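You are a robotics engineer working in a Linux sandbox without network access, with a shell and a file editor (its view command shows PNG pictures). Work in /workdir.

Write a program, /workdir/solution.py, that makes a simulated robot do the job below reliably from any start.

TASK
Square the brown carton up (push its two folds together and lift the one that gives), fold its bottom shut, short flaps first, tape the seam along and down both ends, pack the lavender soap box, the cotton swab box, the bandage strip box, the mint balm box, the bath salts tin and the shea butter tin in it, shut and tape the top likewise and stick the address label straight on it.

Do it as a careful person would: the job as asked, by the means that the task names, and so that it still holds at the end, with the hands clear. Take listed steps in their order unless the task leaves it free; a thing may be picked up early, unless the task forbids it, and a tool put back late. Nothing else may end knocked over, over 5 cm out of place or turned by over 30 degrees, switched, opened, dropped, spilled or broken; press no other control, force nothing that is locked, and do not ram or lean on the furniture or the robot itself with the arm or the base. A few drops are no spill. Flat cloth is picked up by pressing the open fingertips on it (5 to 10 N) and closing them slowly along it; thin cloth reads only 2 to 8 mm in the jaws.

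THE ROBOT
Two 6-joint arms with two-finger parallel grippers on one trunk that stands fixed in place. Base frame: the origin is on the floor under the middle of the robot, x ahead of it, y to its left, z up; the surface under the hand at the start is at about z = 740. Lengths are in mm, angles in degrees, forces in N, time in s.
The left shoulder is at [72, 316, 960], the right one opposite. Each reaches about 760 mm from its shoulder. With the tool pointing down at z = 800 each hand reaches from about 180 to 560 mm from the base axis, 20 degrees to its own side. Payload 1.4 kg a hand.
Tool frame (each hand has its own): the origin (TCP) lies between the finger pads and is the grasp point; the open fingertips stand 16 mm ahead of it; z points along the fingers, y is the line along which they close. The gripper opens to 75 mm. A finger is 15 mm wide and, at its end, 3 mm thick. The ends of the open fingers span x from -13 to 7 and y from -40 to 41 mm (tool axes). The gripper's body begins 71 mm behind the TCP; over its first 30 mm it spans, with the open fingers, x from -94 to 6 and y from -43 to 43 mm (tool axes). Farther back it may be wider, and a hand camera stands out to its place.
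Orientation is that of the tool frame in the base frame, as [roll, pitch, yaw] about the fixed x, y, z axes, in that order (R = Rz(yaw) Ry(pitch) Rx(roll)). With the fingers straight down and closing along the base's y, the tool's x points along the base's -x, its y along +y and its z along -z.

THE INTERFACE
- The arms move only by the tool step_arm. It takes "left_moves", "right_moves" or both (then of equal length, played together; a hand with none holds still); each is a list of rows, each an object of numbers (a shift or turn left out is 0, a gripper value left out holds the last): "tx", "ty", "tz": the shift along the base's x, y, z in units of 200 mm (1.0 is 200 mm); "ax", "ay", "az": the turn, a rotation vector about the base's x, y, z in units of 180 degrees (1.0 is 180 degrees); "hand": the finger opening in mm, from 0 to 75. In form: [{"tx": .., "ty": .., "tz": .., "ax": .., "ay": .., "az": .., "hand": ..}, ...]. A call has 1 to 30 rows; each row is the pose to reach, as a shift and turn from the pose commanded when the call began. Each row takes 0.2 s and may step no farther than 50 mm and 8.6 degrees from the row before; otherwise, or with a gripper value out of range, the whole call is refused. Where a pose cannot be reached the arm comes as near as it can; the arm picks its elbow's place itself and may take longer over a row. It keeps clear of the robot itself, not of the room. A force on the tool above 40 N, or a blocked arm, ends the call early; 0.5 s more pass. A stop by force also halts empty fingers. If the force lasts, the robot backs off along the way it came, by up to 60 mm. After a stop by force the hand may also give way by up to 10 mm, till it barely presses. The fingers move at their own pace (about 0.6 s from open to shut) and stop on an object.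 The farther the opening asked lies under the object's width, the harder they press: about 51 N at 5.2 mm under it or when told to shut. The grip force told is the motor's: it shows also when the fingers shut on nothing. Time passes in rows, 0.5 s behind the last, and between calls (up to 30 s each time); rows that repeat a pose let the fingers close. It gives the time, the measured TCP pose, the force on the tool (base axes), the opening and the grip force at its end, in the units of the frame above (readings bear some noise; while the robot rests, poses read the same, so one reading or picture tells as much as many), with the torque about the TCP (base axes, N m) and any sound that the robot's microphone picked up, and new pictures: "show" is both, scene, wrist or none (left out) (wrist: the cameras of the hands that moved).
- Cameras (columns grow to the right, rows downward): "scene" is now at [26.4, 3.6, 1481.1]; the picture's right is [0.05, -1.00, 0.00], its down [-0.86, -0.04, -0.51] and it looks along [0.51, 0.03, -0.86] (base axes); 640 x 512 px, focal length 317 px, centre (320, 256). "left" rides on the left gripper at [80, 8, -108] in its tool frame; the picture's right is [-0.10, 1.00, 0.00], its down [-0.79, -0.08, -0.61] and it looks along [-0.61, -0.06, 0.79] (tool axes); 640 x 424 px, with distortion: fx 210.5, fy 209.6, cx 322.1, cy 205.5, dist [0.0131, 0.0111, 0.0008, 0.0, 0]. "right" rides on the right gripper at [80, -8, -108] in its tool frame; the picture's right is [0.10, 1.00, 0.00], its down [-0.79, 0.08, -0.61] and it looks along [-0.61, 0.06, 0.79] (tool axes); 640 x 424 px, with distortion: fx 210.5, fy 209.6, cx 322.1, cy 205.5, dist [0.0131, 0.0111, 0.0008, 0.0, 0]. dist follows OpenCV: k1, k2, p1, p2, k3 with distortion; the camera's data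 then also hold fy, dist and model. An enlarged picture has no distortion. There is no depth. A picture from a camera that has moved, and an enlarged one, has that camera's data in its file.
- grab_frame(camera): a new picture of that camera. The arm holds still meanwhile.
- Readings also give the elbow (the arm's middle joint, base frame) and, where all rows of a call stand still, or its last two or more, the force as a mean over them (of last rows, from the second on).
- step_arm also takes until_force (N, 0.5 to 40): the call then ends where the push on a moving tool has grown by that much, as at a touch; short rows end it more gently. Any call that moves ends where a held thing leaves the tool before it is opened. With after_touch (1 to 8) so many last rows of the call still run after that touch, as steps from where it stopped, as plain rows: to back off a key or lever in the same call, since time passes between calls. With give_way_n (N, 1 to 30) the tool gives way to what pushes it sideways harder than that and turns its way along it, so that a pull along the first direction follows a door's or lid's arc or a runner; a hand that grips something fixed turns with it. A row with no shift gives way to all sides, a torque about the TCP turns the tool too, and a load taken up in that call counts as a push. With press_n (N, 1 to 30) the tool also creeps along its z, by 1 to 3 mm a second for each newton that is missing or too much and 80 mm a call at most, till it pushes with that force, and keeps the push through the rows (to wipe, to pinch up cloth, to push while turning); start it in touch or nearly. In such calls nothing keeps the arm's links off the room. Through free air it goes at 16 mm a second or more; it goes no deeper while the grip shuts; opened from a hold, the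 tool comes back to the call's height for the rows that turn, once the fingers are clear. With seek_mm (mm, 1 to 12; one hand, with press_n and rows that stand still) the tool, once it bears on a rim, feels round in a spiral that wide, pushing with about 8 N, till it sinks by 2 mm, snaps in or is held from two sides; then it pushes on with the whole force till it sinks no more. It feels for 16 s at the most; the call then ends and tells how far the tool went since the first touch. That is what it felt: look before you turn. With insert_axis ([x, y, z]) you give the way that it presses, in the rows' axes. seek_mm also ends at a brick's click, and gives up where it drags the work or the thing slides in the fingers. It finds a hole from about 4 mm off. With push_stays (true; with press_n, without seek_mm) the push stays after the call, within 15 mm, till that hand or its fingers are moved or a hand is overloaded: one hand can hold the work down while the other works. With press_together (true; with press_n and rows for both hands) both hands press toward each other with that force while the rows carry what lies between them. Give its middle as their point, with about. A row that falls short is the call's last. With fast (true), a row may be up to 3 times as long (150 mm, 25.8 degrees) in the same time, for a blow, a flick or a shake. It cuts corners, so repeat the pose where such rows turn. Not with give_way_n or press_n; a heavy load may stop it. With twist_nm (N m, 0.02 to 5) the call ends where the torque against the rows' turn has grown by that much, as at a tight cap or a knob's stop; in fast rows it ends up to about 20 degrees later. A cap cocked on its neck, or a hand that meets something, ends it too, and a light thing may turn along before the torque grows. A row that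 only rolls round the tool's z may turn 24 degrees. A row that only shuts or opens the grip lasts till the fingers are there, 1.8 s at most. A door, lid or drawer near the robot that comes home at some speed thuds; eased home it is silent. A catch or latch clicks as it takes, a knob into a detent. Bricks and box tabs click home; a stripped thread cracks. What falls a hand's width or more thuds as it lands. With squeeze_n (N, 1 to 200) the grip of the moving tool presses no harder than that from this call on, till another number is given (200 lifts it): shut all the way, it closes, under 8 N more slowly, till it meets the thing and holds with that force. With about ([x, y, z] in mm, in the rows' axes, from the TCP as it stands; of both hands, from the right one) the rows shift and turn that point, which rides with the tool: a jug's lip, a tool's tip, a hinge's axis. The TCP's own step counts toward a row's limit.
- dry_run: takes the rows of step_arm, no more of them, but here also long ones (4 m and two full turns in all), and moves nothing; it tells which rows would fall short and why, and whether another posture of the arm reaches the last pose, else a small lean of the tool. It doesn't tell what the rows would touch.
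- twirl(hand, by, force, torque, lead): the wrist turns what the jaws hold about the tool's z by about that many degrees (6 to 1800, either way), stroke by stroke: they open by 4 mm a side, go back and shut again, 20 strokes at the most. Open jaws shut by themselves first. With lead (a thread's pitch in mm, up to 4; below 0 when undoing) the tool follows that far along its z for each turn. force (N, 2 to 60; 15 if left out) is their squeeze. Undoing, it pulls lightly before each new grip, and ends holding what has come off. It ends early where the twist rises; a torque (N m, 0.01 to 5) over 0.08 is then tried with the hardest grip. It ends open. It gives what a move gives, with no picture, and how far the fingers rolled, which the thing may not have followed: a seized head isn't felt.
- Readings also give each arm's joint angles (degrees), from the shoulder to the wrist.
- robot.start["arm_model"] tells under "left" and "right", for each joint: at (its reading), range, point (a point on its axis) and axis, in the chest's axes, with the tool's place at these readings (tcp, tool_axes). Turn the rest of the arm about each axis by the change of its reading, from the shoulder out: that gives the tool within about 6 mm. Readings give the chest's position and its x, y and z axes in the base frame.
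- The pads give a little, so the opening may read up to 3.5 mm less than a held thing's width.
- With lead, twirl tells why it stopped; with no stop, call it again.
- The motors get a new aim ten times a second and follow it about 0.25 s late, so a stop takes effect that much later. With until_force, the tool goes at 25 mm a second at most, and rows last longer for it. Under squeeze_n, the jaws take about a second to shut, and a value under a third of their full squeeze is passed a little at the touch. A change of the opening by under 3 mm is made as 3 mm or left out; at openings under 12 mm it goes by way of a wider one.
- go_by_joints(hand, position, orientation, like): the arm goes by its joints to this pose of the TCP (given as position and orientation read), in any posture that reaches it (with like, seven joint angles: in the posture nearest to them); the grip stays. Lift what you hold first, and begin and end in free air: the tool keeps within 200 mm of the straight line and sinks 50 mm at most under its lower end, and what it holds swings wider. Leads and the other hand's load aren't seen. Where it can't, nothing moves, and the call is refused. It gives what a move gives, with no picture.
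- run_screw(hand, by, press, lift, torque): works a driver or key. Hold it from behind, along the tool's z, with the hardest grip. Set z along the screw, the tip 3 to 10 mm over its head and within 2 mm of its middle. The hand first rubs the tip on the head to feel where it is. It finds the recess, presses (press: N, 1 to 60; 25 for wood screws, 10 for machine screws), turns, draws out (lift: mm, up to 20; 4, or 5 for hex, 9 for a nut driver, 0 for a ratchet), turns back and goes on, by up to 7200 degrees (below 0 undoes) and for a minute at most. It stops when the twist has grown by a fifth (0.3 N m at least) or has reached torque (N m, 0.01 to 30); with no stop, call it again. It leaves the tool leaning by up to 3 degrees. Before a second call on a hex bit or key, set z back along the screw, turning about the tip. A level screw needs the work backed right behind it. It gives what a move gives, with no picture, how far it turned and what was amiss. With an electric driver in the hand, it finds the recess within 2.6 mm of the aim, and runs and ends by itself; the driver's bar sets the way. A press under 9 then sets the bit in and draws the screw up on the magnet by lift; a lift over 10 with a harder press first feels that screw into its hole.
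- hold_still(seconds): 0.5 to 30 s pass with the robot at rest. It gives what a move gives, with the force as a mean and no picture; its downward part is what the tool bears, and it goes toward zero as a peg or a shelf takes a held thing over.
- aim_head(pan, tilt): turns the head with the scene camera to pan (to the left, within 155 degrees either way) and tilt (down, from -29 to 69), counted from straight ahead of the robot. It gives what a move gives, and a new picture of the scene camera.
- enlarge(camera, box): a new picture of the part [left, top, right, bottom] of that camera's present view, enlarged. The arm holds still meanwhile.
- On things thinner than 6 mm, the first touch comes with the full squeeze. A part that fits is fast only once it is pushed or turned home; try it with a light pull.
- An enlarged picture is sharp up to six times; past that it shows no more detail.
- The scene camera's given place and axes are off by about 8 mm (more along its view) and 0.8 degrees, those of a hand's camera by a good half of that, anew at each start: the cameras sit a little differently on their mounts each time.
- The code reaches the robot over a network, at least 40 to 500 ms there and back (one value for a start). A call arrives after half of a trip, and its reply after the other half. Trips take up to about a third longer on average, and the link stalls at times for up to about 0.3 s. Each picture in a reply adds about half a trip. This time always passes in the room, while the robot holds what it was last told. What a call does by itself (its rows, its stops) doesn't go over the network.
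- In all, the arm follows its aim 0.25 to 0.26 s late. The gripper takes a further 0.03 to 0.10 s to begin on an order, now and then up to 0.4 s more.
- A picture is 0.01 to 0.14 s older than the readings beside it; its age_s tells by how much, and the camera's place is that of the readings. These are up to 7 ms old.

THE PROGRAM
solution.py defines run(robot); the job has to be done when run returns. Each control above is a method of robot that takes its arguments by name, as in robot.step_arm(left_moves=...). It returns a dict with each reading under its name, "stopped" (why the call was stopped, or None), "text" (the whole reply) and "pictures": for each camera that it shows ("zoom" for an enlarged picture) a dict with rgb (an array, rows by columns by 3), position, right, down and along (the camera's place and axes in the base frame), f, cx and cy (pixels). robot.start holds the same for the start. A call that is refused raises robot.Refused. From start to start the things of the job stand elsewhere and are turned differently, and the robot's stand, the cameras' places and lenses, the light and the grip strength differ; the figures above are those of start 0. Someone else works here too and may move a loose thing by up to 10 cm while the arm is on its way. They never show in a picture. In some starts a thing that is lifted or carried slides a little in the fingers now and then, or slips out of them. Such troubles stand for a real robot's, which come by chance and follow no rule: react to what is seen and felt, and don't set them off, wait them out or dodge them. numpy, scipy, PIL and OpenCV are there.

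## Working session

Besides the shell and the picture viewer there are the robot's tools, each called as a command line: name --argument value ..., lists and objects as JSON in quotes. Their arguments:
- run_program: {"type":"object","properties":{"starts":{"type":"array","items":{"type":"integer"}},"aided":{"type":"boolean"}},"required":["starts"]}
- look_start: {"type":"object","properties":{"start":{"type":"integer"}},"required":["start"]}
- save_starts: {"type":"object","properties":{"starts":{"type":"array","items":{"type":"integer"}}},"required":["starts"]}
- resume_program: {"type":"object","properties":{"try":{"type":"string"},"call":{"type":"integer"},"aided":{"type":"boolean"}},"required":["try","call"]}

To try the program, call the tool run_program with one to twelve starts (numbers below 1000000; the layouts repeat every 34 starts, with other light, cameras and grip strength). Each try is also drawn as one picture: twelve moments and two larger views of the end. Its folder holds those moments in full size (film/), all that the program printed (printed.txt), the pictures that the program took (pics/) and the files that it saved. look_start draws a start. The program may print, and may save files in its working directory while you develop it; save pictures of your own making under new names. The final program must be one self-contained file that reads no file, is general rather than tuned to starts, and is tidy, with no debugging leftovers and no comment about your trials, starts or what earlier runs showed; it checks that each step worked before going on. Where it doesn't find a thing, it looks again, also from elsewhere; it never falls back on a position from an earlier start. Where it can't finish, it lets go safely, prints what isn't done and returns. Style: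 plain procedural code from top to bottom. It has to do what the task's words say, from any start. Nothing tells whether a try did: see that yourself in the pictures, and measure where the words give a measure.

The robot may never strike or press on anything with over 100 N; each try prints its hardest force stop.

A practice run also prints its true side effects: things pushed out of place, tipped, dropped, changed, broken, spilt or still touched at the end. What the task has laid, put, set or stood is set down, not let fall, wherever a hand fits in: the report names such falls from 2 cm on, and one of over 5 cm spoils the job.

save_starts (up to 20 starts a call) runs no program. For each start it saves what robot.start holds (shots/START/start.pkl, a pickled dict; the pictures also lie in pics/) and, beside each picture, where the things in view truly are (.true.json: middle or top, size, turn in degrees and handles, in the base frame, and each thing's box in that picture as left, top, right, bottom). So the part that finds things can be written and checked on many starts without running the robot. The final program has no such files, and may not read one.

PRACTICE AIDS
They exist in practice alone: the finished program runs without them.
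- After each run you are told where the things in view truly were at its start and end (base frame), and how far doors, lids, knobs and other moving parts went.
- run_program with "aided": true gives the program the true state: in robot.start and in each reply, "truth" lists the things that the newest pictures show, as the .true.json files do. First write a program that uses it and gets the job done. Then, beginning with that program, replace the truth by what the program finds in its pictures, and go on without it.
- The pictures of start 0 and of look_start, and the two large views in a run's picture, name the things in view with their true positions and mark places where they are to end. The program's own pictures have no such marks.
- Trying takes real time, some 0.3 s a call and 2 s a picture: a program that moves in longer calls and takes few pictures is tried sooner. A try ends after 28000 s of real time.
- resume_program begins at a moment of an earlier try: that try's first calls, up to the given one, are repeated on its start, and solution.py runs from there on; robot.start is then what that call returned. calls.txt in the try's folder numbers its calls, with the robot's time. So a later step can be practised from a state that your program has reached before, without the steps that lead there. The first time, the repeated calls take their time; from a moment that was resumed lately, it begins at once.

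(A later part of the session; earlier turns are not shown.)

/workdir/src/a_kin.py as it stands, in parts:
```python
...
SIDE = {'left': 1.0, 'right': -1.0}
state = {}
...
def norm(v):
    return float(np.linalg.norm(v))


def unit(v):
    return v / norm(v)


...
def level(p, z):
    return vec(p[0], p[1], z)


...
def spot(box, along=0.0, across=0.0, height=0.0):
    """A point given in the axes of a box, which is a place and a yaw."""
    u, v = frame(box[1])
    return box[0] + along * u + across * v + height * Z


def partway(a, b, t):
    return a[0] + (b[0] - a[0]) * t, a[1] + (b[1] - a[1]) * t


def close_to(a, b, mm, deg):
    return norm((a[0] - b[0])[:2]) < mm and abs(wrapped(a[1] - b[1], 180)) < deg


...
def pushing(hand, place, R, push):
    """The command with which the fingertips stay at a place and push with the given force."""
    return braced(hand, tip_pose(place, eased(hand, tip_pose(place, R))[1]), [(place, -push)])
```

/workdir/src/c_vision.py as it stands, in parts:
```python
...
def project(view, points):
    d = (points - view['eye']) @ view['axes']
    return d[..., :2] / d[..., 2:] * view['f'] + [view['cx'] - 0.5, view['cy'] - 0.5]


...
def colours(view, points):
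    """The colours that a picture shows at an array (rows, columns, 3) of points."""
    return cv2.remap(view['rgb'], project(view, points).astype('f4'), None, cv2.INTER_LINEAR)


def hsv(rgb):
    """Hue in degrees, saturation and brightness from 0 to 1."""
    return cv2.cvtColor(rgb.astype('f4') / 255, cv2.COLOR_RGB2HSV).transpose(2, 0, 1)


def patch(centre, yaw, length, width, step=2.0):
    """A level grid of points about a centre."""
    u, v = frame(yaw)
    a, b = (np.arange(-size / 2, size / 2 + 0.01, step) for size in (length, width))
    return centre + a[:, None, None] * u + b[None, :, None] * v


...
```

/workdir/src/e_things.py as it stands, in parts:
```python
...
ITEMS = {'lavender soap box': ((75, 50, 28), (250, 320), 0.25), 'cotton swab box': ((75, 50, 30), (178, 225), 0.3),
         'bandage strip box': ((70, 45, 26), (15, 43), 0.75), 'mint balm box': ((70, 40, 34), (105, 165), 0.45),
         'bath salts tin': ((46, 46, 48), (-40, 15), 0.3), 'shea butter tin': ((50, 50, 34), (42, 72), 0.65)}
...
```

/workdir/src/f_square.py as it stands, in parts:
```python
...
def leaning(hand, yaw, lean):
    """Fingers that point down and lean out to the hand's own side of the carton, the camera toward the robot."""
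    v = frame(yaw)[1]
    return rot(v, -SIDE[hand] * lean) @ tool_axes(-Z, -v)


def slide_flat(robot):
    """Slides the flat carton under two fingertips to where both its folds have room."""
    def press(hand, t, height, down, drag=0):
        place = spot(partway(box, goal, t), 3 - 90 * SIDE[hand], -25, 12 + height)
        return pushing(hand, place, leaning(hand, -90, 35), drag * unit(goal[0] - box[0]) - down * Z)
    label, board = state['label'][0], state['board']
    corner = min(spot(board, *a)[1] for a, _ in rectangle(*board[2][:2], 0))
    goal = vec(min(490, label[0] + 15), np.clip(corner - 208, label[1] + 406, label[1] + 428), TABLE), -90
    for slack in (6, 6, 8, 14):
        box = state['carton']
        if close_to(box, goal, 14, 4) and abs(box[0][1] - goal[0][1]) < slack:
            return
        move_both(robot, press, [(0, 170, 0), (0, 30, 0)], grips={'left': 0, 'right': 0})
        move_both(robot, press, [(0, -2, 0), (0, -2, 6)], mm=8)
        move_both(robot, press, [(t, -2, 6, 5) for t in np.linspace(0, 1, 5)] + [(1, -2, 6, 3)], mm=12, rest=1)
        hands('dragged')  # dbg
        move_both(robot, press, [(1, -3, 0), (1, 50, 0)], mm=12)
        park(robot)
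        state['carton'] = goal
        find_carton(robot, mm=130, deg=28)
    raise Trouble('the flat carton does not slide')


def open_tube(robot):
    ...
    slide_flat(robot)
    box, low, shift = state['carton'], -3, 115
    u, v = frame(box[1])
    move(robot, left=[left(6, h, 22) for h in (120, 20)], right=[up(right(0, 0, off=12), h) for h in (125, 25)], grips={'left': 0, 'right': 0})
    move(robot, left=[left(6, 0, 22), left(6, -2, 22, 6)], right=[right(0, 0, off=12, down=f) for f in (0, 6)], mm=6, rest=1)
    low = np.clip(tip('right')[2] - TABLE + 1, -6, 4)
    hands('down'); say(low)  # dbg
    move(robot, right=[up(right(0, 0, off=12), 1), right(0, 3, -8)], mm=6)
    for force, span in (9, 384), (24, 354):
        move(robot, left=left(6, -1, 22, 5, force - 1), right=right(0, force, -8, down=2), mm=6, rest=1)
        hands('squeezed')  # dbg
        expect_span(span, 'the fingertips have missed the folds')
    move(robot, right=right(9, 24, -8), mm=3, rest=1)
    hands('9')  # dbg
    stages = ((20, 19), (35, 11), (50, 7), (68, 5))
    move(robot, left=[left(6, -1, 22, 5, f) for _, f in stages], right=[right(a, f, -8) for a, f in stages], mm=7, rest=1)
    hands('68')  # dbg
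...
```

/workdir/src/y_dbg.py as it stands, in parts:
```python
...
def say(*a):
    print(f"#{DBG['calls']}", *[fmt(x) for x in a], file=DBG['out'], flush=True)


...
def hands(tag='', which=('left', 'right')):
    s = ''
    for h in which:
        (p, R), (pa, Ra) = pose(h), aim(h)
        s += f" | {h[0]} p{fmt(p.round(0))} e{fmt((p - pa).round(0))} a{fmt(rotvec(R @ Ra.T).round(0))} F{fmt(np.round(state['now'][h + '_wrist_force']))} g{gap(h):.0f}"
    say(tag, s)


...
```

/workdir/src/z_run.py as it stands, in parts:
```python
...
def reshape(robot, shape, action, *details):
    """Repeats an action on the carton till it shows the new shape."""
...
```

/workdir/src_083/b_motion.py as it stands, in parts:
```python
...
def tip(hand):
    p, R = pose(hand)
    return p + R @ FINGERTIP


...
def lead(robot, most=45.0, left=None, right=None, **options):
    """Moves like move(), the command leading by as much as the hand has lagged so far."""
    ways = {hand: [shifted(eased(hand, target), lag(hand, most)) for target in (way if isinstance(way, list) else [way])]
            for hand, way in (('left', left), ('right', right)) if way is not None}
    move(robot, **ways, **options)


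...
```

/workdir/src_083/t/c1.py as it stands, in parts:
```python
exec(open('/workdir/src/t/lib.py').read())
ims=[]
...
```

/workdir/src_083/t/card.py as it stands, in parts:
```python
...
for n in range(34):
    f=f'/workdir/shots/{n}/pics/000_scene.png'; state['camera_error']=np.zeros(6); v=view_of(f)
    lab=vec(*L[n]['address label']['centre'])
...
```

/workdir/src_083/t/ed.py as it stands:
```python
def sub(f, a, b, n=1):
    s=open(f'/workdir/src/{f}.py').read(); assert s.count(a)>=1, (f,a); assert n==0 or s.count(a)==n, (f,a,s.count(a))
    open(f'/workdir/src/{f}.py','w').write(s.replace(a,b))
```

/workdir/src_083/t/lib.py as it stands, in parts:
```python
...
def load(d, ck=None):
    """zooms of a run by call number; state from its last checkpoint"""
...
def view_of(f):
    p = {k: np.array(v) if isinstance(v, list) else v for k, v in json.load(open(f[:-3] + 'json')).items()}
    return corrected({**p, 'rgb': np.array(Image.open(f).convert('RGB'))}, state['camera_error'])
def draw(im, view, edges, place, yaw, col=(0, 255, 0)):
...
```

```bash
cd /workdir; cat src/y_dbg.py src/mk.py src/t/ed.py; ls shots/100 shots/100/pics; ls src/t
```

```text
# ---------------------------------------------------------------- debug harness (not in the final build)
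import base64, pickle, time
np.set_printoptions(suppress=True, linewidth=200)
DBG = {'calls': 0, 'truth': {}, 'log': {}, 'first': 0, 'last': 999}


class Counting:
    def __init__(self, robot):
        self.robot, self.start, self.Refused = robot, robot.start, robot.Refused

    def __getattr__(self, name):
        def call(**k):
            DBG['calls'] += 1
            reply = getattr(self.robot, name)(**k)
            t = reply.get('truth')
            if t and reply.get('pictures'):
                DBG['truth'] = {x['name'].replace('brown carton ', ''): x for x in (t['things'] if isinstance(t, dict) else t)}
                DBG['log'][DBG['calls']] = DBG['truth']
            return reply
        return call


def fmt(a):
    if isinstance(a, (np.ndarray, list, tuple)):
        try:
            return '[' + ' '.join(f'{x:.1f}'.rstrip('0').rstrip('.') for x in np.ravel(np.array(a, float))) + ']'
        except Exception:
            return str(a)
    if isinstance(a, dict):
        return f"{fmt(a['centre'])} y{a['yaw']} t{a['tilt']}"
    return f'{a:.2f}' if isinstance(a, (float, np.floating)) else str(a)


DBG['out'] = open('log.txt', 'w')


def say(*a):
    print(f"#{DBG['calls']}", *[fmt(x) for x in a], file=DBG['out'], flush=True)


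def called(now, stopped):
    if stopped or now.get('heard'):
        say('  !!', str(stopped)[:150] if stopped else '', now.get('heard') or '')


def looked(reply):
    pass


def true_middle(shape):
    c = DBG['truth'].get('brown carton')
    if not c:
        return None
    p, yaw = vec(*c['centre']), c['yaw']
    v = frame(yaw)[1]
    if shape == 'flat':
        return p + 77 * frame(yaw)[0], yaw
    if shape == 'tube':
        return p, yaw
    if shape == 'one end shut':
        return p - 37 * v, yaw
    return p + (75 if p[2] > 840 else -75) * v, yaw


def noted(name, p, yaw, *scores):
    t = true_middle(name) if name in LYING or isinstance(name, tuple) else (vec(*DBG['truth'][name]['centre']), DBG['truth'][name]['yaw']) if name in DBG['truth'] else None
    if p is None:
        say('  saw no', name, '' if t is None else t[0])
    else:
        say('  saw', str(name), p[:2], f'{yaw:.1f}', 'score', *scores, *([] if t is None else ['err', (p - t[0])[:2], f'{wrapped(yaw - t[1], 180):.1f}']))


def creases():
    c = DBG['truth'].get('brown carton')
    s = '' if c is None else f"c{fmt(c['centre'])} y{c['yaw']} t{c['tilt']} "
    return s + ' '.join(''.join(w[0] for w in k.split()) + f"={v['now']:.0f}" for k, v in DBG['truth'].items()
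                        if 'now' in v and ('wall' not in k or k == 'left wall'))


def hands(tag='', which=('left', 'right')):
    s = ''
    for h in which:
        (p, R), (pa, Ra) = pose(h), aim(h)
        s += f" | {h[0]} p{fmt(p.round(0))} e{fmt((p - pa).round(0))} a{fmt(rotvec(R @ Ra.T).round(0))} F{fmt(np.round(state['now'][h + '_wrist_force']))} g{gap(h):.0f}"
    say(tag, s)


def see(tag, point=None, half=220):
    if DBG.get('quiet'):
        return
    look(DBG['robot'], state['carton'][0] + 120 * Z if point is None else point, half)
    say(tag, creases())


def harness(robot):
    DBG['robot'] = Counting(robot)
    return DBG['robot']


def skipped(i, name):
    robot = DBG['robot']
    if i == 0 and 'resume' in DBG:
        saved = pickle.loads(base64.b64decode(DBG['resume']))
        DBG['first'], DBG['calls'] = saved.pop('_stage'), saved.pop('_call')
        state.update(saved)
    pickle.dump(DBG['log'], open('truth.pkl', 'wb'))
    if i < DBG['first'] or i > DBG['last'] + 1:
        return True
    if i > DBG['first']:
        wait(robot, 0.5)
        saved = {k: v for k, v in state.items() if k != 'now'}
        saved['wide'] = {k: v for k, v in state['wide'].items() if k != 'rgb'}
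        pickle.dump({**saved, '_stage': i, '_call': DBG['calls']}, open(f'ck{i}.pkl', 'wb'))
    say(f"== stage {i} {name} t={state['now']['t']:.0f}")
    return i > DBG['last']


def finished():
    look_wide(DBG['robot'])
    say('END', creases()); say('END', DBG['truth'].get('address label'), DBG['truth'].get('red tape gun'))
    DBG['out'].close()
    if DBG.get('blind'):
        DBG['robot'].aim_head(pan=120, tilt=-25)
    pickle.dump(DBG['log'], open('truth.pkl', 'wb'))


def inside():
    t = true_middle((98, OPEN))
    if t:
        say('  in:', *[f"{n[:4]}{fmt(((x['centre'] - level(t[0], FLOOR)) @ rot(Z, t[1])).round(0))}{wrapped(x['yaw'] - t[1], 180):.0f}/{x['tilt']}"
                       for n, x in DBG['truth'].items() if n in ITEMS and norm((x['centre'] - t[0])[:2]) < 130])


def dropping(robot, phase, way=None):
    """practice: DBG['drop'] = {item prefix: t}; t<0 drop after first lift; 0..1 on the way to the carton; >1 inside"""
    t = DBG.get('drop', {}).get(state['item'][:4])
    if t is None or phase != (0 if t < 0 else 1 if t <= 1 else 2):
        return
    del DBG['drop'][state['item'][:4]]
    if t > 1:
        move(robot, left=way[:int(t) + 1], mm=20, deg=5)
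    elif t >= 0:
        move(robot, left=between(aim('left'), way[0], t), mm=25, deg=6)
    grip(robot, 'left', 75); wait(robot, 1); grip(robot, 'left', 0, squeeze_n=12)
    raise Mishap('practice drop')


#!/usr/bin/env python3
"""mk.py final | mk.py [last=N] [quiet] [from=RUN_DIR:STAGE] [extra.py]"""
import sys, glob, base64, pickle, re, py_compile, os
os.chdir('/workdir/src')
args = sys.argv[1:]
parts = sorted(f for f in glob.glob('[a-x]_*.py'))
text = ''.join(open(f).read() for f in parts)
main = open('z_run.py').read()
if 'final' in args:
    text = ''.join(l for l in (text + main).splitlines(True) if not l.rstrip().endswith('# dbg'))
    text = text.rstrip() + '\n'
else:
    text += open('y_dbg.py').read() + main
    for a in args:
        if a.startswith('last='): text += f"\nDBG['last'] = {int(a[5:])}\n"
        elif a == 'quiet': text += "\nDBG['quiet'] = True\n"
        elif a.startswith('from='):
            d, i = a[5:].split(':')
            d = (glob.glob(f'/workdir/runs/{d}') or glob.glob(f'/workdir/runs/{d}*'))[0]
            raw = open(f'{d}/ck{i}.pkl', 'rb').read()
            text += f"\nDBG['resume'] = {base64.b64encode(raw)!r}\n"
            print('resume', os.path.basename(d), 'call', pickle.loads(raw)['_call'])
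        else: text += '\n' + open(a).read()
open('/workdir/solution.py', 'w').write(text)
py_compile.compile('/workdir/solution.py', doraise=True)
os.system('python3 -m pyflakes /workdir/solution.py 2>/dev/null')
def sub(f, a, b, n=1):
    s=open(f'/workdir/src/{f}.py').read(); assert s.count(a)>=1, (f,a); assert n==0 or s.count(a)==n, (f,a,s.count(a))
    open(f'/workdir/src/{f}.py','w').write(s.replace(a,b))
shots/100:
pics
start.pkl

shots/100/pics:
000_left.json
000_left.png
000_left.true.json
000_right.json
000_right.png
000_right.true.json
000_scene.json
000_scene.png
000_scene.true.json
c1.py
c2.py
c3.py
card.py
cards.pkl
e1_old.py
ed.py
fake.py
fake_extra.py
g1.py
items.py
lab.py
lib.py
p1.py
r1.py
s.sh
s1.py
s2.py
t_col.py
t_find.py
t_shows.py
t_table.py
tip.py
tip2.py
v.py
v2.py
w1.py
```

```bash
cd /workdir/src/t; cat t_col.py | head -40; python3 -c "
import json; d=json.load(open('/workdir/shots/100/pics/000_scene.true.json')); print(json.dumps(d)[:2500])"
```

```text
for f in ('a_kin','b_motion','c_vision','d_calib','e_things'): exec(open(f'/workdir/src/{f}.py').read())
import pickle
from PIL import Image
np.set_printoptions(suppress=True,linewidth=200,precision=2)
cams=pickle.load(open('/tmp/cams.pkl','rb')); ims=[]
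for d,e in cams.items():
    log=pickle.load(open(d+'/cal.pkl','rb')); T=log['truth']; v=corrected(log['left'],e); ims.append(v['rgb']); print(d[-8:],end=' ')
    for n,(s,_,_) in ITEMS.items():
        c=colours(v,patch(level(T[n]['centre'],749+s[2]),T[n]['yaw'],s[0]-20,s[1]-20)); print(n[:4],np.median(hsv(c).reshape(3,-1),1),end=' ')
    print()
Image.fromarray(np.vstack([np.hstack(ims[:2]),np.hstack(ims[2:])])).save('/workdir/pics/m.png')
{"time_s": 0.0, "things": [{"name": "brown carton", "centre": [397.0, 156.0, 742.0], "size": [220.0, 96.0, 4.0], "yaw": -85.0, "tilt": 0, "foot_top_z": [740.0, 743.0]}, {"name": "lavender soap box", "centre": [459.0, 363.0, 763.0], "size": [75.0, 50.0, 28.0], "yaw": -174.0, "tilt": 0, "foot_top_z": [749.0, 777.0], "box": [201, 224, 227, 251]}, {"name": "brown carton inside", "top": [355.0, 152.0, 818.0], "size": [208.0, 138.0], "yaw": -85.0}, {"name": "cotton swab box", "centre": [350.0, 352.0, 764.0], "size": [75.0, 50.0, 30.0], "yaw": -174.0, "tilt": 0, "foot_top_z": [749.0, 779.0], "box": [191, 256, 219, 287]}, {"name": "bandage strip box", "centre": [450.0, 447.0, 762.0], "size": [70.0, 45.0, 26.0], "yaw": -174.0, "tilt": 0, "foot_top_z": [749.0, 775.0], "box": [172, 224, 197, 250]}, {"name": "mint balm box", "centre": [341.0, 436.0, 766.0], "size": [70.0, 40.0, 34.0], "yaw": -174.0, "tilt": 0, "foot_top_z": [749.0, 783.0], "box": [159, 256, 186, 285]}, {"name": "bath salts tin", "centre": [442.0, 527.0, 773.0], "size": [46.0, 46.0, 48.0], "yaw": -174.0, "tilt": 0, "foot_top_z": [749.0, 797.0], "box": [142, 222, 166, 245]}, {"name": "shea butter tin", "centre": [333.0, 516.0, 766.0], "size": [50.0, 50.0, 34.0], "yaw": -174.0, "tilt": 0, "foot_top_z": [749.0, 783.0], "box": [130, 258, 155, 280]}, {"name": "address label", "centre":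 [464.0, -380.0, 824.0], "size": [76.0, 114.0, 0.0], "yaw": -93.0, "tilt": 0, "foot_top_z": [823.0, 825.0]}, {"name": "brown carton back bottom flap", "centre": [324.0, -1.0, 751.0], "handles": [[297.0, -39.0, 751.0]], "moves": "turns", "axis": [0.09, -1.0, 0.0], "pivot": [362.0, 2.0, 751.0], "now": 0.0, "shut_open": [90.0, 0.0], "box": [294, 284, 380, 315]}, {"name": "brown carton back wall", "centre": [410.0, 6.0, 751.0], "moves": "turns", "axis": [-1.0, -0.09, 0.0], "pivot": [419.0, -103.0, 749.0], "now": 178.0, "shut_open": [90.0, 0.0], "box": [295, 255, 380, 288]}, {"name": "brown carton front bottom flap", "centre": [311.0, 148.0, 742.0], "handles": [[278.0, 181.0, 742.0]], "moves": "turns", "axis": [-0.09, 1.0, 0.0], "pivot": [349.0, 151.0, 742.0], "now": 0.0, "shut_open": [90.0, 0.0], "box": [236, 285, 320, 314]}, {"name": "brown carton left bottom flap", "centre": [312.0, 183.0, 748.0], "handles": [[284.0, 157.0, 749.0]], "moves": "turns", "axis": [0.09, -1.0, 0.03], "pivot": [350.0, 187.0, 748.0], "now": 0.0, "shut_open": [90.0, 0.0], "box": [235, 281, 295, 310]}, {"name": "brown carton left wall", "centre": [394.0, 
```

```bash
cd /workdir/src/t; cat > col2.py <<'E'
exec(open('/workdir/src/t/lib.py').read())
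state['camera_error']=np.zeros(6)
rows={}
for d in sorted(glob.glob('/workdir/shots/*'),key=lambda d:int(d.split('/')[-1])):
    f=d+'/pics/000_scene.png'
    if not os.path.exists(f): continue
    v=view_of(f); T={x['name']:x for x in json.load(open(f[:-3]+'true.json'))['things']}
    out={}
    for n,(s,_,_) in list(ITEMS.items())+[('address label',((76,114,0),0,0))]:
        if n not in T: continue
        z=T[n]['foot_top_z'][1]
        g=patch(level(T[n]['centre'],z),T[n]['yaw'],max(s[0]-34,14),max(s[1]-30,12))
        px=project(v,g.reshape(-1,3))
        if px.min()<0 or px[:,0].max()>639 or px[:,1].max()>511: continue
        c=colours(v,g); out[n]=np.median(c.reshape(-1,3),0)
    rows[int(d.split('/')[-1])]=out
pickle.dump(rows,open('/tmp/cols.pkl','wb'))
for k,o in rows.items():
    print(k,' | '.join('%3.0f %.2f %.2f'%tuple(hsv(o[n][None,None]).ravel()) if n in o else ' '*13 for n in list(ITEMS)+['address label']))
E
python3 col2.py
```

```text
0 280 0.19 0.97 | 186 0.15 0.99 |  44 0.41 0.98 | 136 0.29 0.87 | 342 0.20 1.00 |  53 0.65 1.00 |   0 0.00 1.00
1 295 0.14 0.98 | 183 0.09 0.99 |  28 0.15 0.44 | 128 0.27 0.95 |  30 0.13 0.39 |  59 0.53 0.99 |   0 0.00 1.00
2 210 0.11 0.34 | 180 0.04 0.27 |  35 0.58 0.93 | 149 0.41 0.71 | 338 0.26 0.95 |  53 0.64 0.96 | 203 0.08 0.38
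3 302 0.21 0.64 | 198 0.24 0.67 |  28 0.62 0.88 | 115 0.35 0.59 |   5 0.38 0.86 |  44 0.74 0.89 |  53 0.13 0.27
4 293 0.20 0.71 | 201 0.20 0.84 |  33 0.54 0.94 | 121 0.27 0.76 |  11 0.23 0.57 |  48 0.58 0.91 | 240 0.02 0.98
5 298 0.17 0.70 | 193 0.20 0.82 |  31 0.63 0.89 | 118 0.29 0.67 |  39 0.17 0.23 |  37 0.18 0.28 |  47 0.05 1.00
6 298 0.17 0.88 | 189 0.13 0.96 |  41 0.40 0.98 | 124 0.26 0.86 |   2 0.20 0.97 |  53 0.51 0.98 |  37 0.13 0.49
7 271 0.27 0.87 | 199 0.30 0.95 |  35 0.57 0.99 | 139 0.37 0.81 | 346 0.28 0.99 |  52 0.59 1.00 |   0 0.00 1.00
8 291 0.23 0.71 | 199 0.24 0.84 |  31 0.60 0.96 | 123 0.31 0.71 | 359 0.27 0.96 |  46 0.59 0.95 |  28 0.07 1.00
9 272 0.22 0.85 | 199 0.29 0.91 |  34 0.50 0.95 | 134 0.34 0.76 | 356 0.23 0.85 |  48 0.55 0.85 | 120 0.00 0.96
10 269 0.23 0.95 | 195 0.27 0.96 |  38 0.51 0.98 | 139 0.34 0.75 | 346 0.26 1.00 |  51 0.65 1.00 | 180 0.01 1.00
11 300 0.17 0.86 | 189 0.16 0.91 |  40 0.45 0.95 | 123 0.33 0.77 |  24 0.31 0.66 |  48 0.41 0.62 |  52 0.03 1.00
12 270 0.20 0.96 | 181 0.19 0.95 |  47 0.36 0.95 |  30 0.10 0.15 | 335 0.10 1.00 |  30 0.19 0.25 |   0 0.00 1.00
13  31 0.52 0.76 |  32 0.51 0.79 |  37 0.16 0.38 | 165 0.13 0.35 |  28 0.60 0.47 |  76 0.20 0.38 |   0 0.00 1.00
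14 277 0.22 0.96 | 180 0.12 0.99 |  43 0.41 0.96 | 139 0.27 0.94 | 347 0.20 1.00 |  59 0.41 1.00 |   0 0.00 1.00
15 275 0.24 0.93 | 194 0.16 0.95 |  47 0.48 0.96 | 117 0.24 0.65 |   3 0.11 0.95 |  59 0.52 0.95 |   0 0.00 1.00
16 286 0.23 0.71 | 205 0.25 0.87 |  31 0.54 0.97 | 121 0.23 0.75 | 353 0.29 0.99 |  49 0.62 0.99 | 300 0.00 0.93
17 283 0.21 0.59 | 198 0.24 0.73 |  31 0.61 0.82 | 128 0.34 0.51 |   1 0.32 0.73 |  43 0.67 0.64 |  40 0.01 0.89
18  40 0.20 0.17 | 201 0.28 0.88 |  37 0.55 0.89 | 135 0.33 0.75 | 346 0.26 0.99 |  53 0.64 1.00 | 195 0.02 1.00
19 264 0.23 0.84 | 199 0.24 0.90 |  40 0.39 0.89 | 142 0.30 0.81 | 336 0.19 0.89 |  57 0.49 0.89 | 195 0.02 0.49
20 267 0.29 0.70 | 204 0.35 0.87 |  32 0.51 0.92 | 139 0.33 0.72 |   1 0.16 0.74 |  54 0.44 0.75 | 225 0.02 0.96
21 254 0.31 0.89 | 200 0.35 0.97 |  35 0.52 0.97 | 150 0.40 0.72 | 270 0.06 0.25 |  50 0.65 0.92 |   0 0.00 1.00
22 279 0.21 0.85 | 201 0.25 0.89 |  39 0.44 0.96 | 134 0.34 0.77 | 356 0.18 0.94 |  53 0.49 0.95 |  36 0.15 0.26
23 263 0.23 0.82 | 198 0.25 0.89 |  39 0.44 0.86 | 142 0.35 0.78 | 339 0.23 0.85 |  57 0.56 0.87 | 193 0.04 0.93
24 284 0.21 0.91 | 194 0.16 0.98 |  42 0.37 0.98 | 134 0.35 0.84 | 346 0.19 1.00 |  57 0.50 1.00 |   0 0.00 1.00
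25 266 0.32 0.75 |   0 0.00 0.29 |  31 0.64 0.94 | 137 0.35 0.67 | 349 0.30 0.96 |  46 0.66 0.92 | 216 0.02 0.97
26 265 0.27 0.84 | 201 0.31 0.93 |  37 0.50 0.90 |  30 0.05 0.15 |  33 0.21 0.17 |  40 0.09 0.13 | 200 0.02 1.00
27 287 0.21 0.89 | 193 0.22 0.97 |  41 0.43 0.96 | 126 0.29 0.88 | 358 0.21 1.00 |  56 0.53 1.00 |  60 0.00 1.00
28 274 0.21 0.92 | 196 0.20 0.97 |  42 0.40 0.97 | 137 0.30 0.87 | 345 0.18 0.99 |  57 0.53 1.00 |  45 0.03 1.00
29 272 0.20 0.90 | 188 0.19 0.97 |  41 0.42 0.98 | 137 0.33 0.85 | 354 0.20 0.96 |  55 0.53 0.98 |  85 0.05 0.99
30 274 0.22 0.84 | 203 0.25 0.89 |  31 0.61 0.97 | 133 0.36 0.67 | 354 0.33 0.94 |  44 0.72 0.95 |   0 0.00 1.00
31 283 0.12 0.98 | 172 0.09 1.00 |  47 0.29 0.98 | 141 0.27 0.93 | 346 0.16 0.96 |  56 0.48 0.98 |  45 0.02 0.96
32 296 0.21 0.63 | 199 0.19 0.71 |  28 0.65 0.85 | 121 0.30 0.56 |  22 0.13 0.16 |  46 0.72 1.00 | 240 0.00 0.98
33 261 0.14 0.97 | 184 0.18 0.98 |  49 0.29 0.97 | 147 0.34 0.91 | 320 0.07 0.96 |  64 0.40 1.00 | 180 0.04 1.00
100 310 0.20 0.78 | 191 0.19 0.88 |  33 0.59 0.96 | 116 0.32 0.73 |  18 0.32 0.57 |  48 0.27 0.43 |  38 0.18 0.42
101 272 0.23 0.87 | 202 0.24 0.96 |  36 0.44 0.97 | 133 0.29 0.81 | 351 0.26 0.96 |  50 0.63 0.98 | 210 0.07 0.85
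102 278 0.22 0.80 | 202 0.23 0.91 |  32 0.53 0.96 | 132 0.30 0.74 | 352 0.32 0.93 |  46 0.72 0.93 |  40 0.01 0.96
103  31 0.56 0.74 |  34 0.53 0.74 |  20 0.25 0.36 | 159 0.20 0.33 |  28 0.56 0.55 |  58 0.34 0.35 |  80 0.01 0.96
104  38 0.16 0.27 | 203 0.19 0.75 |  28 0.65 0.91 | 123 0.32 0.66 | 359 0.29 0.87 |  50 0.64 0.98 |  40 0.11 0.45
105 290 0.21 0.88 | 198 0.26 0.92 |  43 0.42 0.96 | 124 0.27 0.85 |   2 0.22 1.00 |  55 0.57 1.00 |  33 0.25 0.29
106 247 0.29 0.91 | 200 0.39 0.96 |  40 0.48 0.89 | 156 0.43 0.78 | 225 0.11 0.71 |  61 0.45 0.84 | 180 0.04 1.00
107 263 0.20 0.96 | 186 0.17 0.98 |  44 0.40 0.96 | 152 0.34 0.91 |  43 0.10 0.27 | 120 0.04 0.41 | 214 0.12 0.55
108 300 0.06 0.99 | 180 0.07 1.00 |  59 0.20 1.00 | 135 0.27 0.98 |  34 0.03 1.00 |  59 0.34 1.00 |  42 0.11 0.62
109 278 0.22 0.82 | 195 0.26 0.92 |  38 0.53 0.96 | 131 0.35 0.81 |  12 0.20 0.84 |  56 0.52 0.97 | 140 0.01 0.98
110 279 0.11 0.97 | 204 0.10 0.41 |  54 0.29 0.99 | 136 0.24 0.53 | 322 0.13 1.00 |  55 0.64 0.99 | 144 0.04 0.27
111 277 0.21 0.75 |  40 0.08 0.29 |  35 0.50 0.93 |  52 0.16 0.20 |  17 0.37 0.57 |  44 0.41 0.49 | 180 0.02 1.00
112 280 0.25 0.83 |  27 0.09 0.46 |  33 0.57 0.92 | 129 0.33 0.69 | 357 0.20 0.88 |  56 0.43 0.94 |  42 0.06 0.85
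113 282 0.21 0.86 | 199 0.24 0.92 |  42 0.44 0.89 | 106 0.14 0.62 |  30 0.49 0.85 |  31 0.44 0.84 |  21 0.05 1.00
114 257 0.27 0.81 | 120 0.02 0.24 |  39 0.44 0.91 | 145 0.36 0.73 |  18 0.26 0.83 |  54 0.46 0.87 | 200 0.05 0.96
115 259 0.27 0.89 |  40 0.03 0.38 |  38 0.50 0.93 | 146 0.37 0.82 | 337 0.20 0.97 |  61 0.46 0.98 | 186 0.04 1.00
116 300 0.22 0.80 | 193 0.14 0.90 |  37 0.49 0.97 | 121 0.26 0.80 | 358 0.26 0.99 |  51 0.61 1.00 |  30 0.08 1.00
117 276 0.23 0.96 | 200 0.26 0.95 |  45 0.40 0.96 | 129 0.32 0.81 | 342 0.14 0.99 |  55 0.59 1.00 |  25 0.13 0.37
118 271 0.23 0.75 | 204 0.36 0.89 |  43 0.11 0.44 | 138 0.10 0.40 |  31 0.46 0.70 |  32 0.42 0.67 | 300 0.01 1.00
119 266 0.22 0.83 | 189 0.21 0.96 |  38 0.51 0.93 | 137 0.39 0.82 |  16 0.24 0.62 |  47 0.21 0.17 |  83 0.07 0.46
120  30 0.39 0.18 |  53 0.07 0.50 |  39 0.50 0.89 | 130 0.36 0.69 | 355 0.26 0.91 |  53 0.57 0.91 |  45 0.08 0.41
121 316 0.22 0.74 | 207 0.11 0.80 |  32 0.52 0.92 | 120 0.28 0.69 |   9 0.25 0.83 |  49 0.53 0.91 |  26 0.03 0.89
122 283 0.21 0.71 | 200 0.29 0.82 |  35 0.54 0.96 | 126 0.31 0.73 |   4 0.26 0.91 |  48 0.50 0.85 |   0 0.00 1.00
123  26 0.11 0.25 | 198 0.28 0.91 |  37 0.44 0.92 | 131 0.34 0.78 |  36 0.34 0.17 |  54 0.54 0.98 |  45 0.03 0.99
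124 265 0.24 0.94 | 203 0.26 0.98 |  39 0.39 0.97 | 142 0.29 0.85 | 344 0.25 0.98 |  50 0.62 1.00 | 220 0.03 0.34
125 268 0.27 0.86 | 203 0.37 0.89 |  39 0.52 0.95 | 141 0.42 0.70 |  13 0.18 0.50 |  47 0.23 0.54 | 180 0.01 0.99
126  80 0.03 0.37 |  90 0.03 0.25 |  29 0.69 0.74 | 134 0.42 0.54 | 352 0.31 0.90 |  47 0.67 0.94 |   0 0.00 1.00
127 254 0.27 0.84 | 207 0.30 0.92 |  36 0.49 0.93 | 144 0.42 0.75 | 344 0.25 0.93 |  53 0.57 0.95 | 207 0.04 0.98
128 284 0.25 0.73 | 200 0.28 0.91 |  33 0.57 0.77 | 123 0.27 0.55 |  12 0.29 0.45 |  50 0.34 0.42 |   0 0.00 1.00
129 260 0.27 0.84 | 203 0.31 0.91 |  35 0.48 0.87 | 148 0.38 0.73 | 335 0.25 0.88 |  53 0.58 0.88 | 215 0.05 0.95
130 296 0.21 0.65 | 199 0.26 0.77 |  31 0.63 0.90 | 130 0.32 0.67 | 358 0.35 0.89 |  46 0.72 0.91 |  18 0.08 0.95
131 267 0.27 0.77 |  30 0.10 0.24 |  34 0.53 0.93 |  40 0.14 0.33 | 352 0.22 0.94 |  38 0.36 0.33 |  30 0.02 0.92
132 271 0.22 0.87 | 192 0.22 0.95 |  34 0.55 0.91 | 136 0.28 0.53 | 357 0.23 0.91 |  37 0.17 0.18 | 120 0.00 0.99
133 264 0.21 0.93 | 200 0.05 0.50 |  42 0.46 0.97 | 157 0.09 0.33 | 348 0.16 0.97 |  60 0.21 0.37 | 240 0.00 1.00
134 271 0.24 0.88 | 203 0.27 0.90 |  32 0.54 0.93 | 142 0.34 0.74 | 356 0.18 0.67 |  52 0.56 0.92 |  30 0.06 0.41
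135 263 0.25 0.84 | 201 0.28 0.93 |  33 0.50 0.94 | 142 0.34 0.75 | 347 0.30 0.90 |  49 0.68 0.91 | 180 0.02 1.00
136 271 0.19 0.93 | 193 0.20 0.96 |  40 0.45 0.93 | 141 0.31 0.82 | 340 0.20 0.95 |  57 0.53 0.96 | 191 0.04 1.00
137 284 0.25 0.68 | 205 0.28 0.81 |  28 0.65 0.85 | 133 0.34 0.66 | 355 0.33 0.79 |  45 0.69 0.93 |  18 0.05 0.98
138 262 0.25 0.91 | 199 0.31 0.96 |  40 0.37 0.95 | 144 0.33 0.85 | 329 0.15 0.96 |  60 0.46 0.96 | 204 0.10 0.39
139 269 0.21 0.97 | 192 0.18 0.98 |  44 0.35 0.99 | 140 0.32 0.93 | 340 0.16 1.00 |  59 0.50 1.00 |  33 0.09 0.38
```

```bash
cd /workdir; python3 -c "
from PIL import Image
import numpy as np
ims=[np.array(Image.open(f'shots/{k}/pics/000_scene.png').convert('RGB'))[130:400,60:560] for k in (108,110,31,121,17,106)]
im=np.vstack([np.hstack(ims[i:i+2]) for i in (0,2,4)])
Image.fromarray(im).resize((1500,1215),Image.LANCZOS).save('pics/m.png')"
```

```text
(no output)
```

View /workdir/pics/m.png

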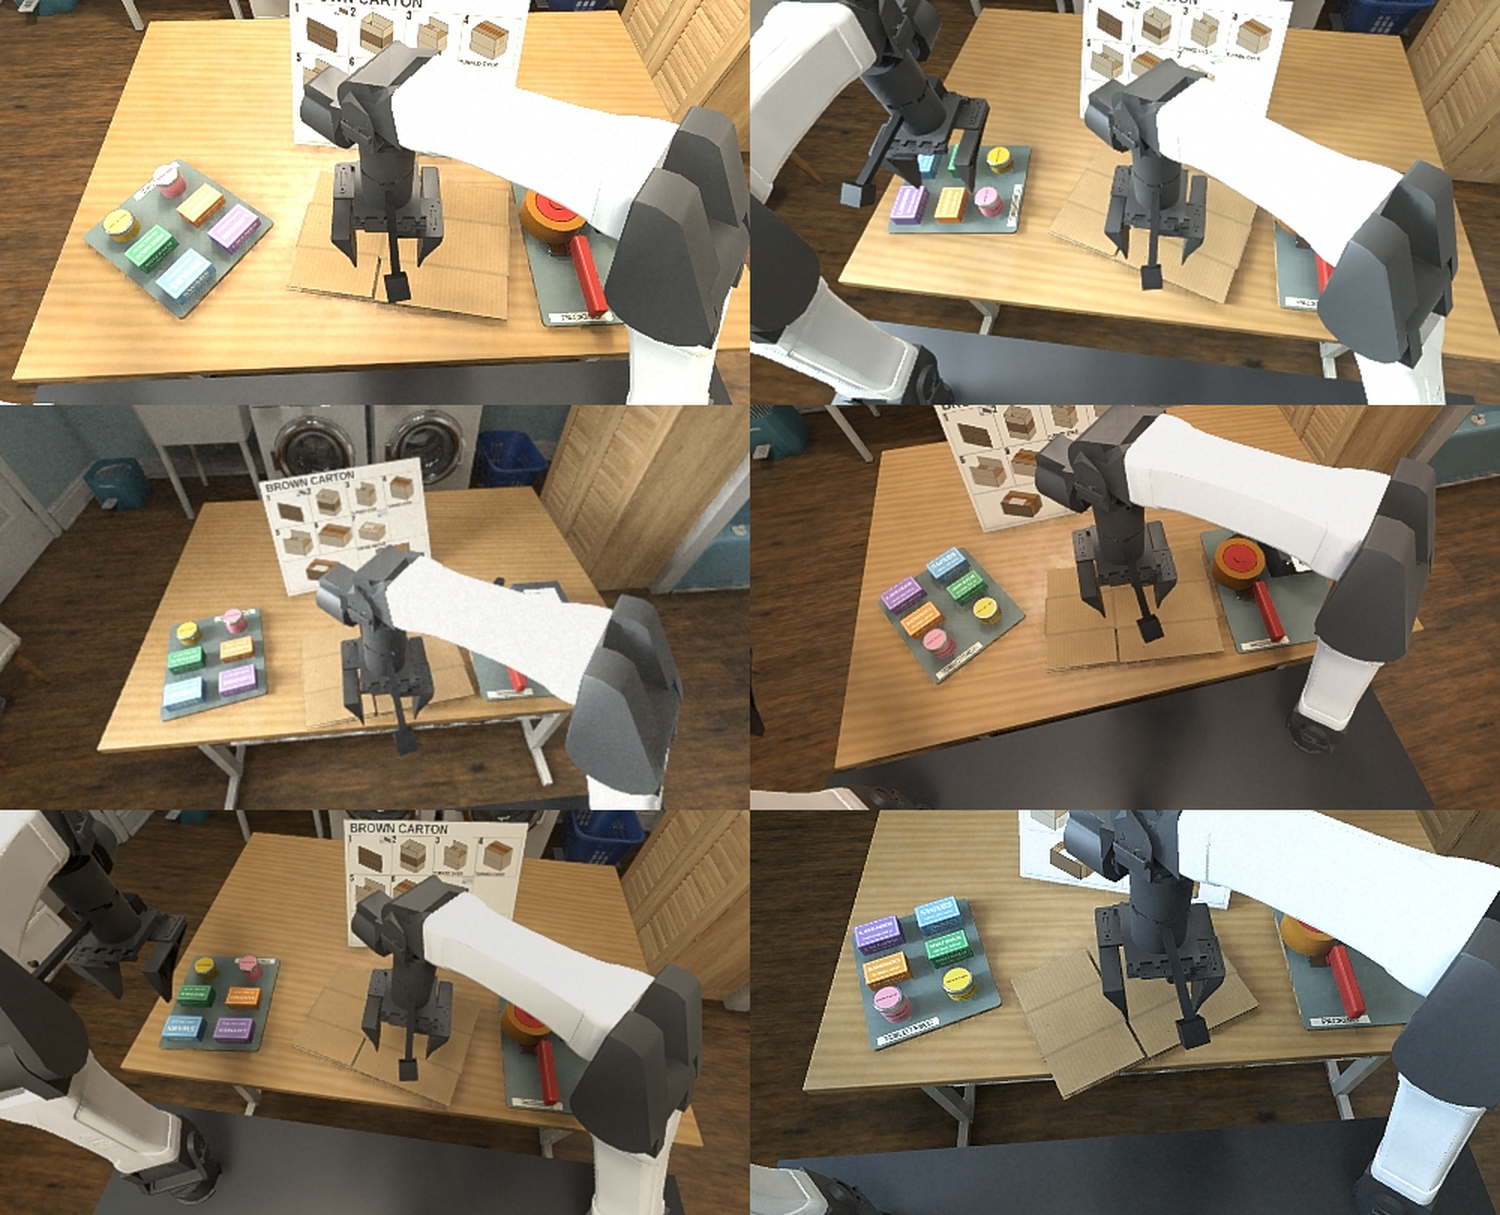

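```bash
cd /workdir/src; cat > /tmp/e.py <<'E'
exec(open('/workdir/src/t/ed.py').read())
sub('f_square', '''        place = spot(partway(box, goal, t), 3 - 90 * SIDE[hand], -25, 12 + height)
        return pushing(hand, place, leaning(hand, -90, 35), drag * unit(goal[0] - box[0]) - down * Z)
''', '''        place, start, end = (spot(partway(box, goal, s), 3 - 90 * SIDE[hand], -25, 12 + height) for s in (t, 0, 1))
        return pushing(hand, place, leaning(hand, -90, 35), drag * (end - start) / max(5, norm(end - start)) - down * Z)
''')
sub('f_square', '''    for slack in (6, 6, 8, 14):
        box = state['carton']
        if close_to(box, goal, 14, 4) and abs(box[0][1] - goal[0][1]) < slack:
            return
''', '''    for slack in (6, 6, 8, 10, 14, 14):
        box = state['carton']
        if close_to(box, goal, slack + 8, slack / 1.5) and abs(box[0][1] - goal[0][1]) < slack:
            return
''')
sub('f_square', '''[(t, -2, 6, 5) for t in np.linspace(0, 1, 5)] + [(1, -2, 6, 3)], mm=12, rest=1)
''', '''[(t, -2, 6, 5) for t in np.linspace(0, 1, 5)], mm=12, rest=1)
        hands('dragged'); say([tip(h) - spot(goal, 3 - 90 * SIDE[h], -25, 12) for h in SIDE])  # dbg
        lead(robot, **{hand: press(hand, 1, 0, 0) for hand in SIDE}, mm=6, rest=1)
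        say([tip(h) - spot(goal, 3 - 90 * SIDE[h], -25, 12) for h in SIDE])  # dbg
''')
sub('f_square', "for force, span in (9, 384), (24, 354):", "for force, span in (9, 368), (24, 354):")
E
python3 /tmp/e.py; grep -h "span" /workdir/runs/08[67]*/log.txt | awk '{print $3,$4}' | sort -k2,2n -k1,1n | tr '\n' ';'; python3 mk.py last=2 quiet; grep -B6 -A8 "tilts" /workdir/runs/086_start33/log.txt /workdir/runs/087_start21/log.txt | cut -c1-220
```

```text
303.48 312;305.49 312;306.02 312;306.21 312;306.21 312;306.57 312;306.95 312;307.25 312;307.26 312;308.21 312;316.41 312;361.94 312;362.49 312;226.21 354;351.61 354;351.83 354;352.64 354;353.08 354;353.20 354;353.49 354;353.67 354;353.75 354;353.77 354;354.17 354;354.46 354;355.38 354;355.46 354;365.55 384;366.10 384;366.20 384;366.60 384;366.99 384;367.42 384;/workdir/runs/086_start33/log.txt-#123 3.59
/workdir/runs/086_start33/log.txt-#125 squeezed  | l p[491 110 755] e[3 59 -23] a[15 -2 -1] F[3 27 6] g0 | r p[480 -252 760] e[-0 -64 -17] a[-18 -1 2] F[0 -25 1] g0
/workdir/runs/086_start33/log.txt-#125   span 353.77 354
/workdir/runs/086_start33/log.txt-#126 9  | l p[491 110 755] e[3 59 -23] a[15 -2 -1] F[2 27 6] g0 | r p[482 -251 780] e[3 -65 -20] a[-18 -2 3] F[1 -26 -0] g0
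/workdir/runs/086_start33/log.txt-#127 68  | l p[494 123 753] e[-1 15 1] a[3 -0 -1] F[6 8 7] g0 | r p[478 -225 877] e[-5 -62 -11] a[-17 -0 2] F[-4 -24 6] g0
/workdir/runs/086_start33/log.txt-#127   span 361.94 312
/workdir/runs/086_start33/log.txt:#128 MISHAP the carton tilts but does not open
/workdir/runs/086_start33/log.txt-#134   saw flat [488.3 -94.8] -91.9 score 1.03 0.63 err [5.3 -2.9] 1.1
/workdir/runs/086_start33/log.txt-#134 c[487 -15 742] y-93.0 t0 
/workdir/runs/086_start33/log.txt-#136 down  | l p[495 111 752] e[-1 -3 7] a[-1 0 0] F[-3 1 8] g0 | r p[479 -291 764] e[-3 10 16] a[3 1 0] F[-2 4 25] g0
/workdir/runs/086_start33/log.txt-#136 4.00
/workdir/runs/086_start33/log.txt-#138 squeezed  | l p[491 101 755] e[3 61 -23] a[16 -2 -1] F[5 27 6] g0 | r p[483 -261 761] e[0 -62 -16] a[-17 -2 3] F[-4 -23 1] g0
/workdir/runs/086_start33/log.txt-#138   span 353.49 354
/workdir/runs/086_start33/log.txt-#139 9  | l p[491 101 755] e[3 61 -23] a[16 -2 -1] F[4 28 6] g0 | r p[483 -259 782] e[1 -62 -18] a[-17 -2 3] F[4 -23 1] g0
/workdir/runs/086_start33/log.txt-#140 68  | l p[494 108 753] e[-1 11 1] a[3 0 -1] F[-4 8 6] g0 | r p[485 -189 890] e[-0 -14 2] a[-3 -1 0] F[-3 -8 9] g0
--
/workdir/runs/087_start21/log.txt-#75   span 366.20 384
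/workdir/runs/087_start21/log.txt-#76 squeezed  | l p[497 267 755] e[5 56 -22] a[15 -3 -3] F[-3 24 6] g0 | r p[491 -95 756] e[-7 -74 -22] a[-19 0 1] F[2 -25 2] g0
/workdir/runs/087_start21/log.txt-#76   span 353.20 354
/workdir/runs/087_start21/log.txt-#77 9  | l p[497 267 755] e[5 56 -22] a[15 -3 -3] F[-3 25 7] g0 | r p[490 -94 778] e[-7 -75 -22] a[-19 0 1] F[-3 -26 0] g0
/workdir/runs/087_start21/log.txt-#78 68  | l p[499 280 753] e[1 13 1] a[3 -0 -1] F[2 7 7] g0 | r p[482 -70 875] e[-12 -66 -13] a[-17 2 0] F[6 -21 8] g0
/workdir/runs/087_start21/log.txt-#78   span 362.49 312
/workdir/runs/087_start21/log.txt:#79 MISHAP the carton tilts but does not open
/workdir/runs/087_start21/log.txt-#85   saw flat [495.7 77.4] -90.1 score 1.00 0.65
/workdir/runs/087_start21/log.txt-#85 
/workdir/runs/087_start21/log.txt-#87 down  | l p[497 282 753] e[-1 -4 7] a[-1 0 0] F[5 1 8] g0 | r p[494 -123 753] e[-4 6 6] a[1 1 -0] F[-0 2 5] g0
/workdir/runs/087_start21/log.txt-#87 -1.84
/workdir/runs/087_start21/log.txt-#89 squeezed  | l p[496 277 754] e[1 19 -2] a[5 -1 -1] F[-0 10 6] g0 | r p[495 -96 755] e[-3 -23 -3] a[-6 0 1] F[-6 -10 0] g0
/workdir/runs/087_start21/log.txt-#89   span 365.55 384
/workdir/runs/087_start21/log.txt-#90 squeezed  | l p[495 272 755] e[5 59 -22] a[16 -3 -3] F[-4 26 5] g0 | r p[493 -90 757] e[-5 -71 -19] a[-18 0 1] F[-6 -27 2] g0
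/workdir/runs/087_start21/log.txt-#90   span 353.08 354
```

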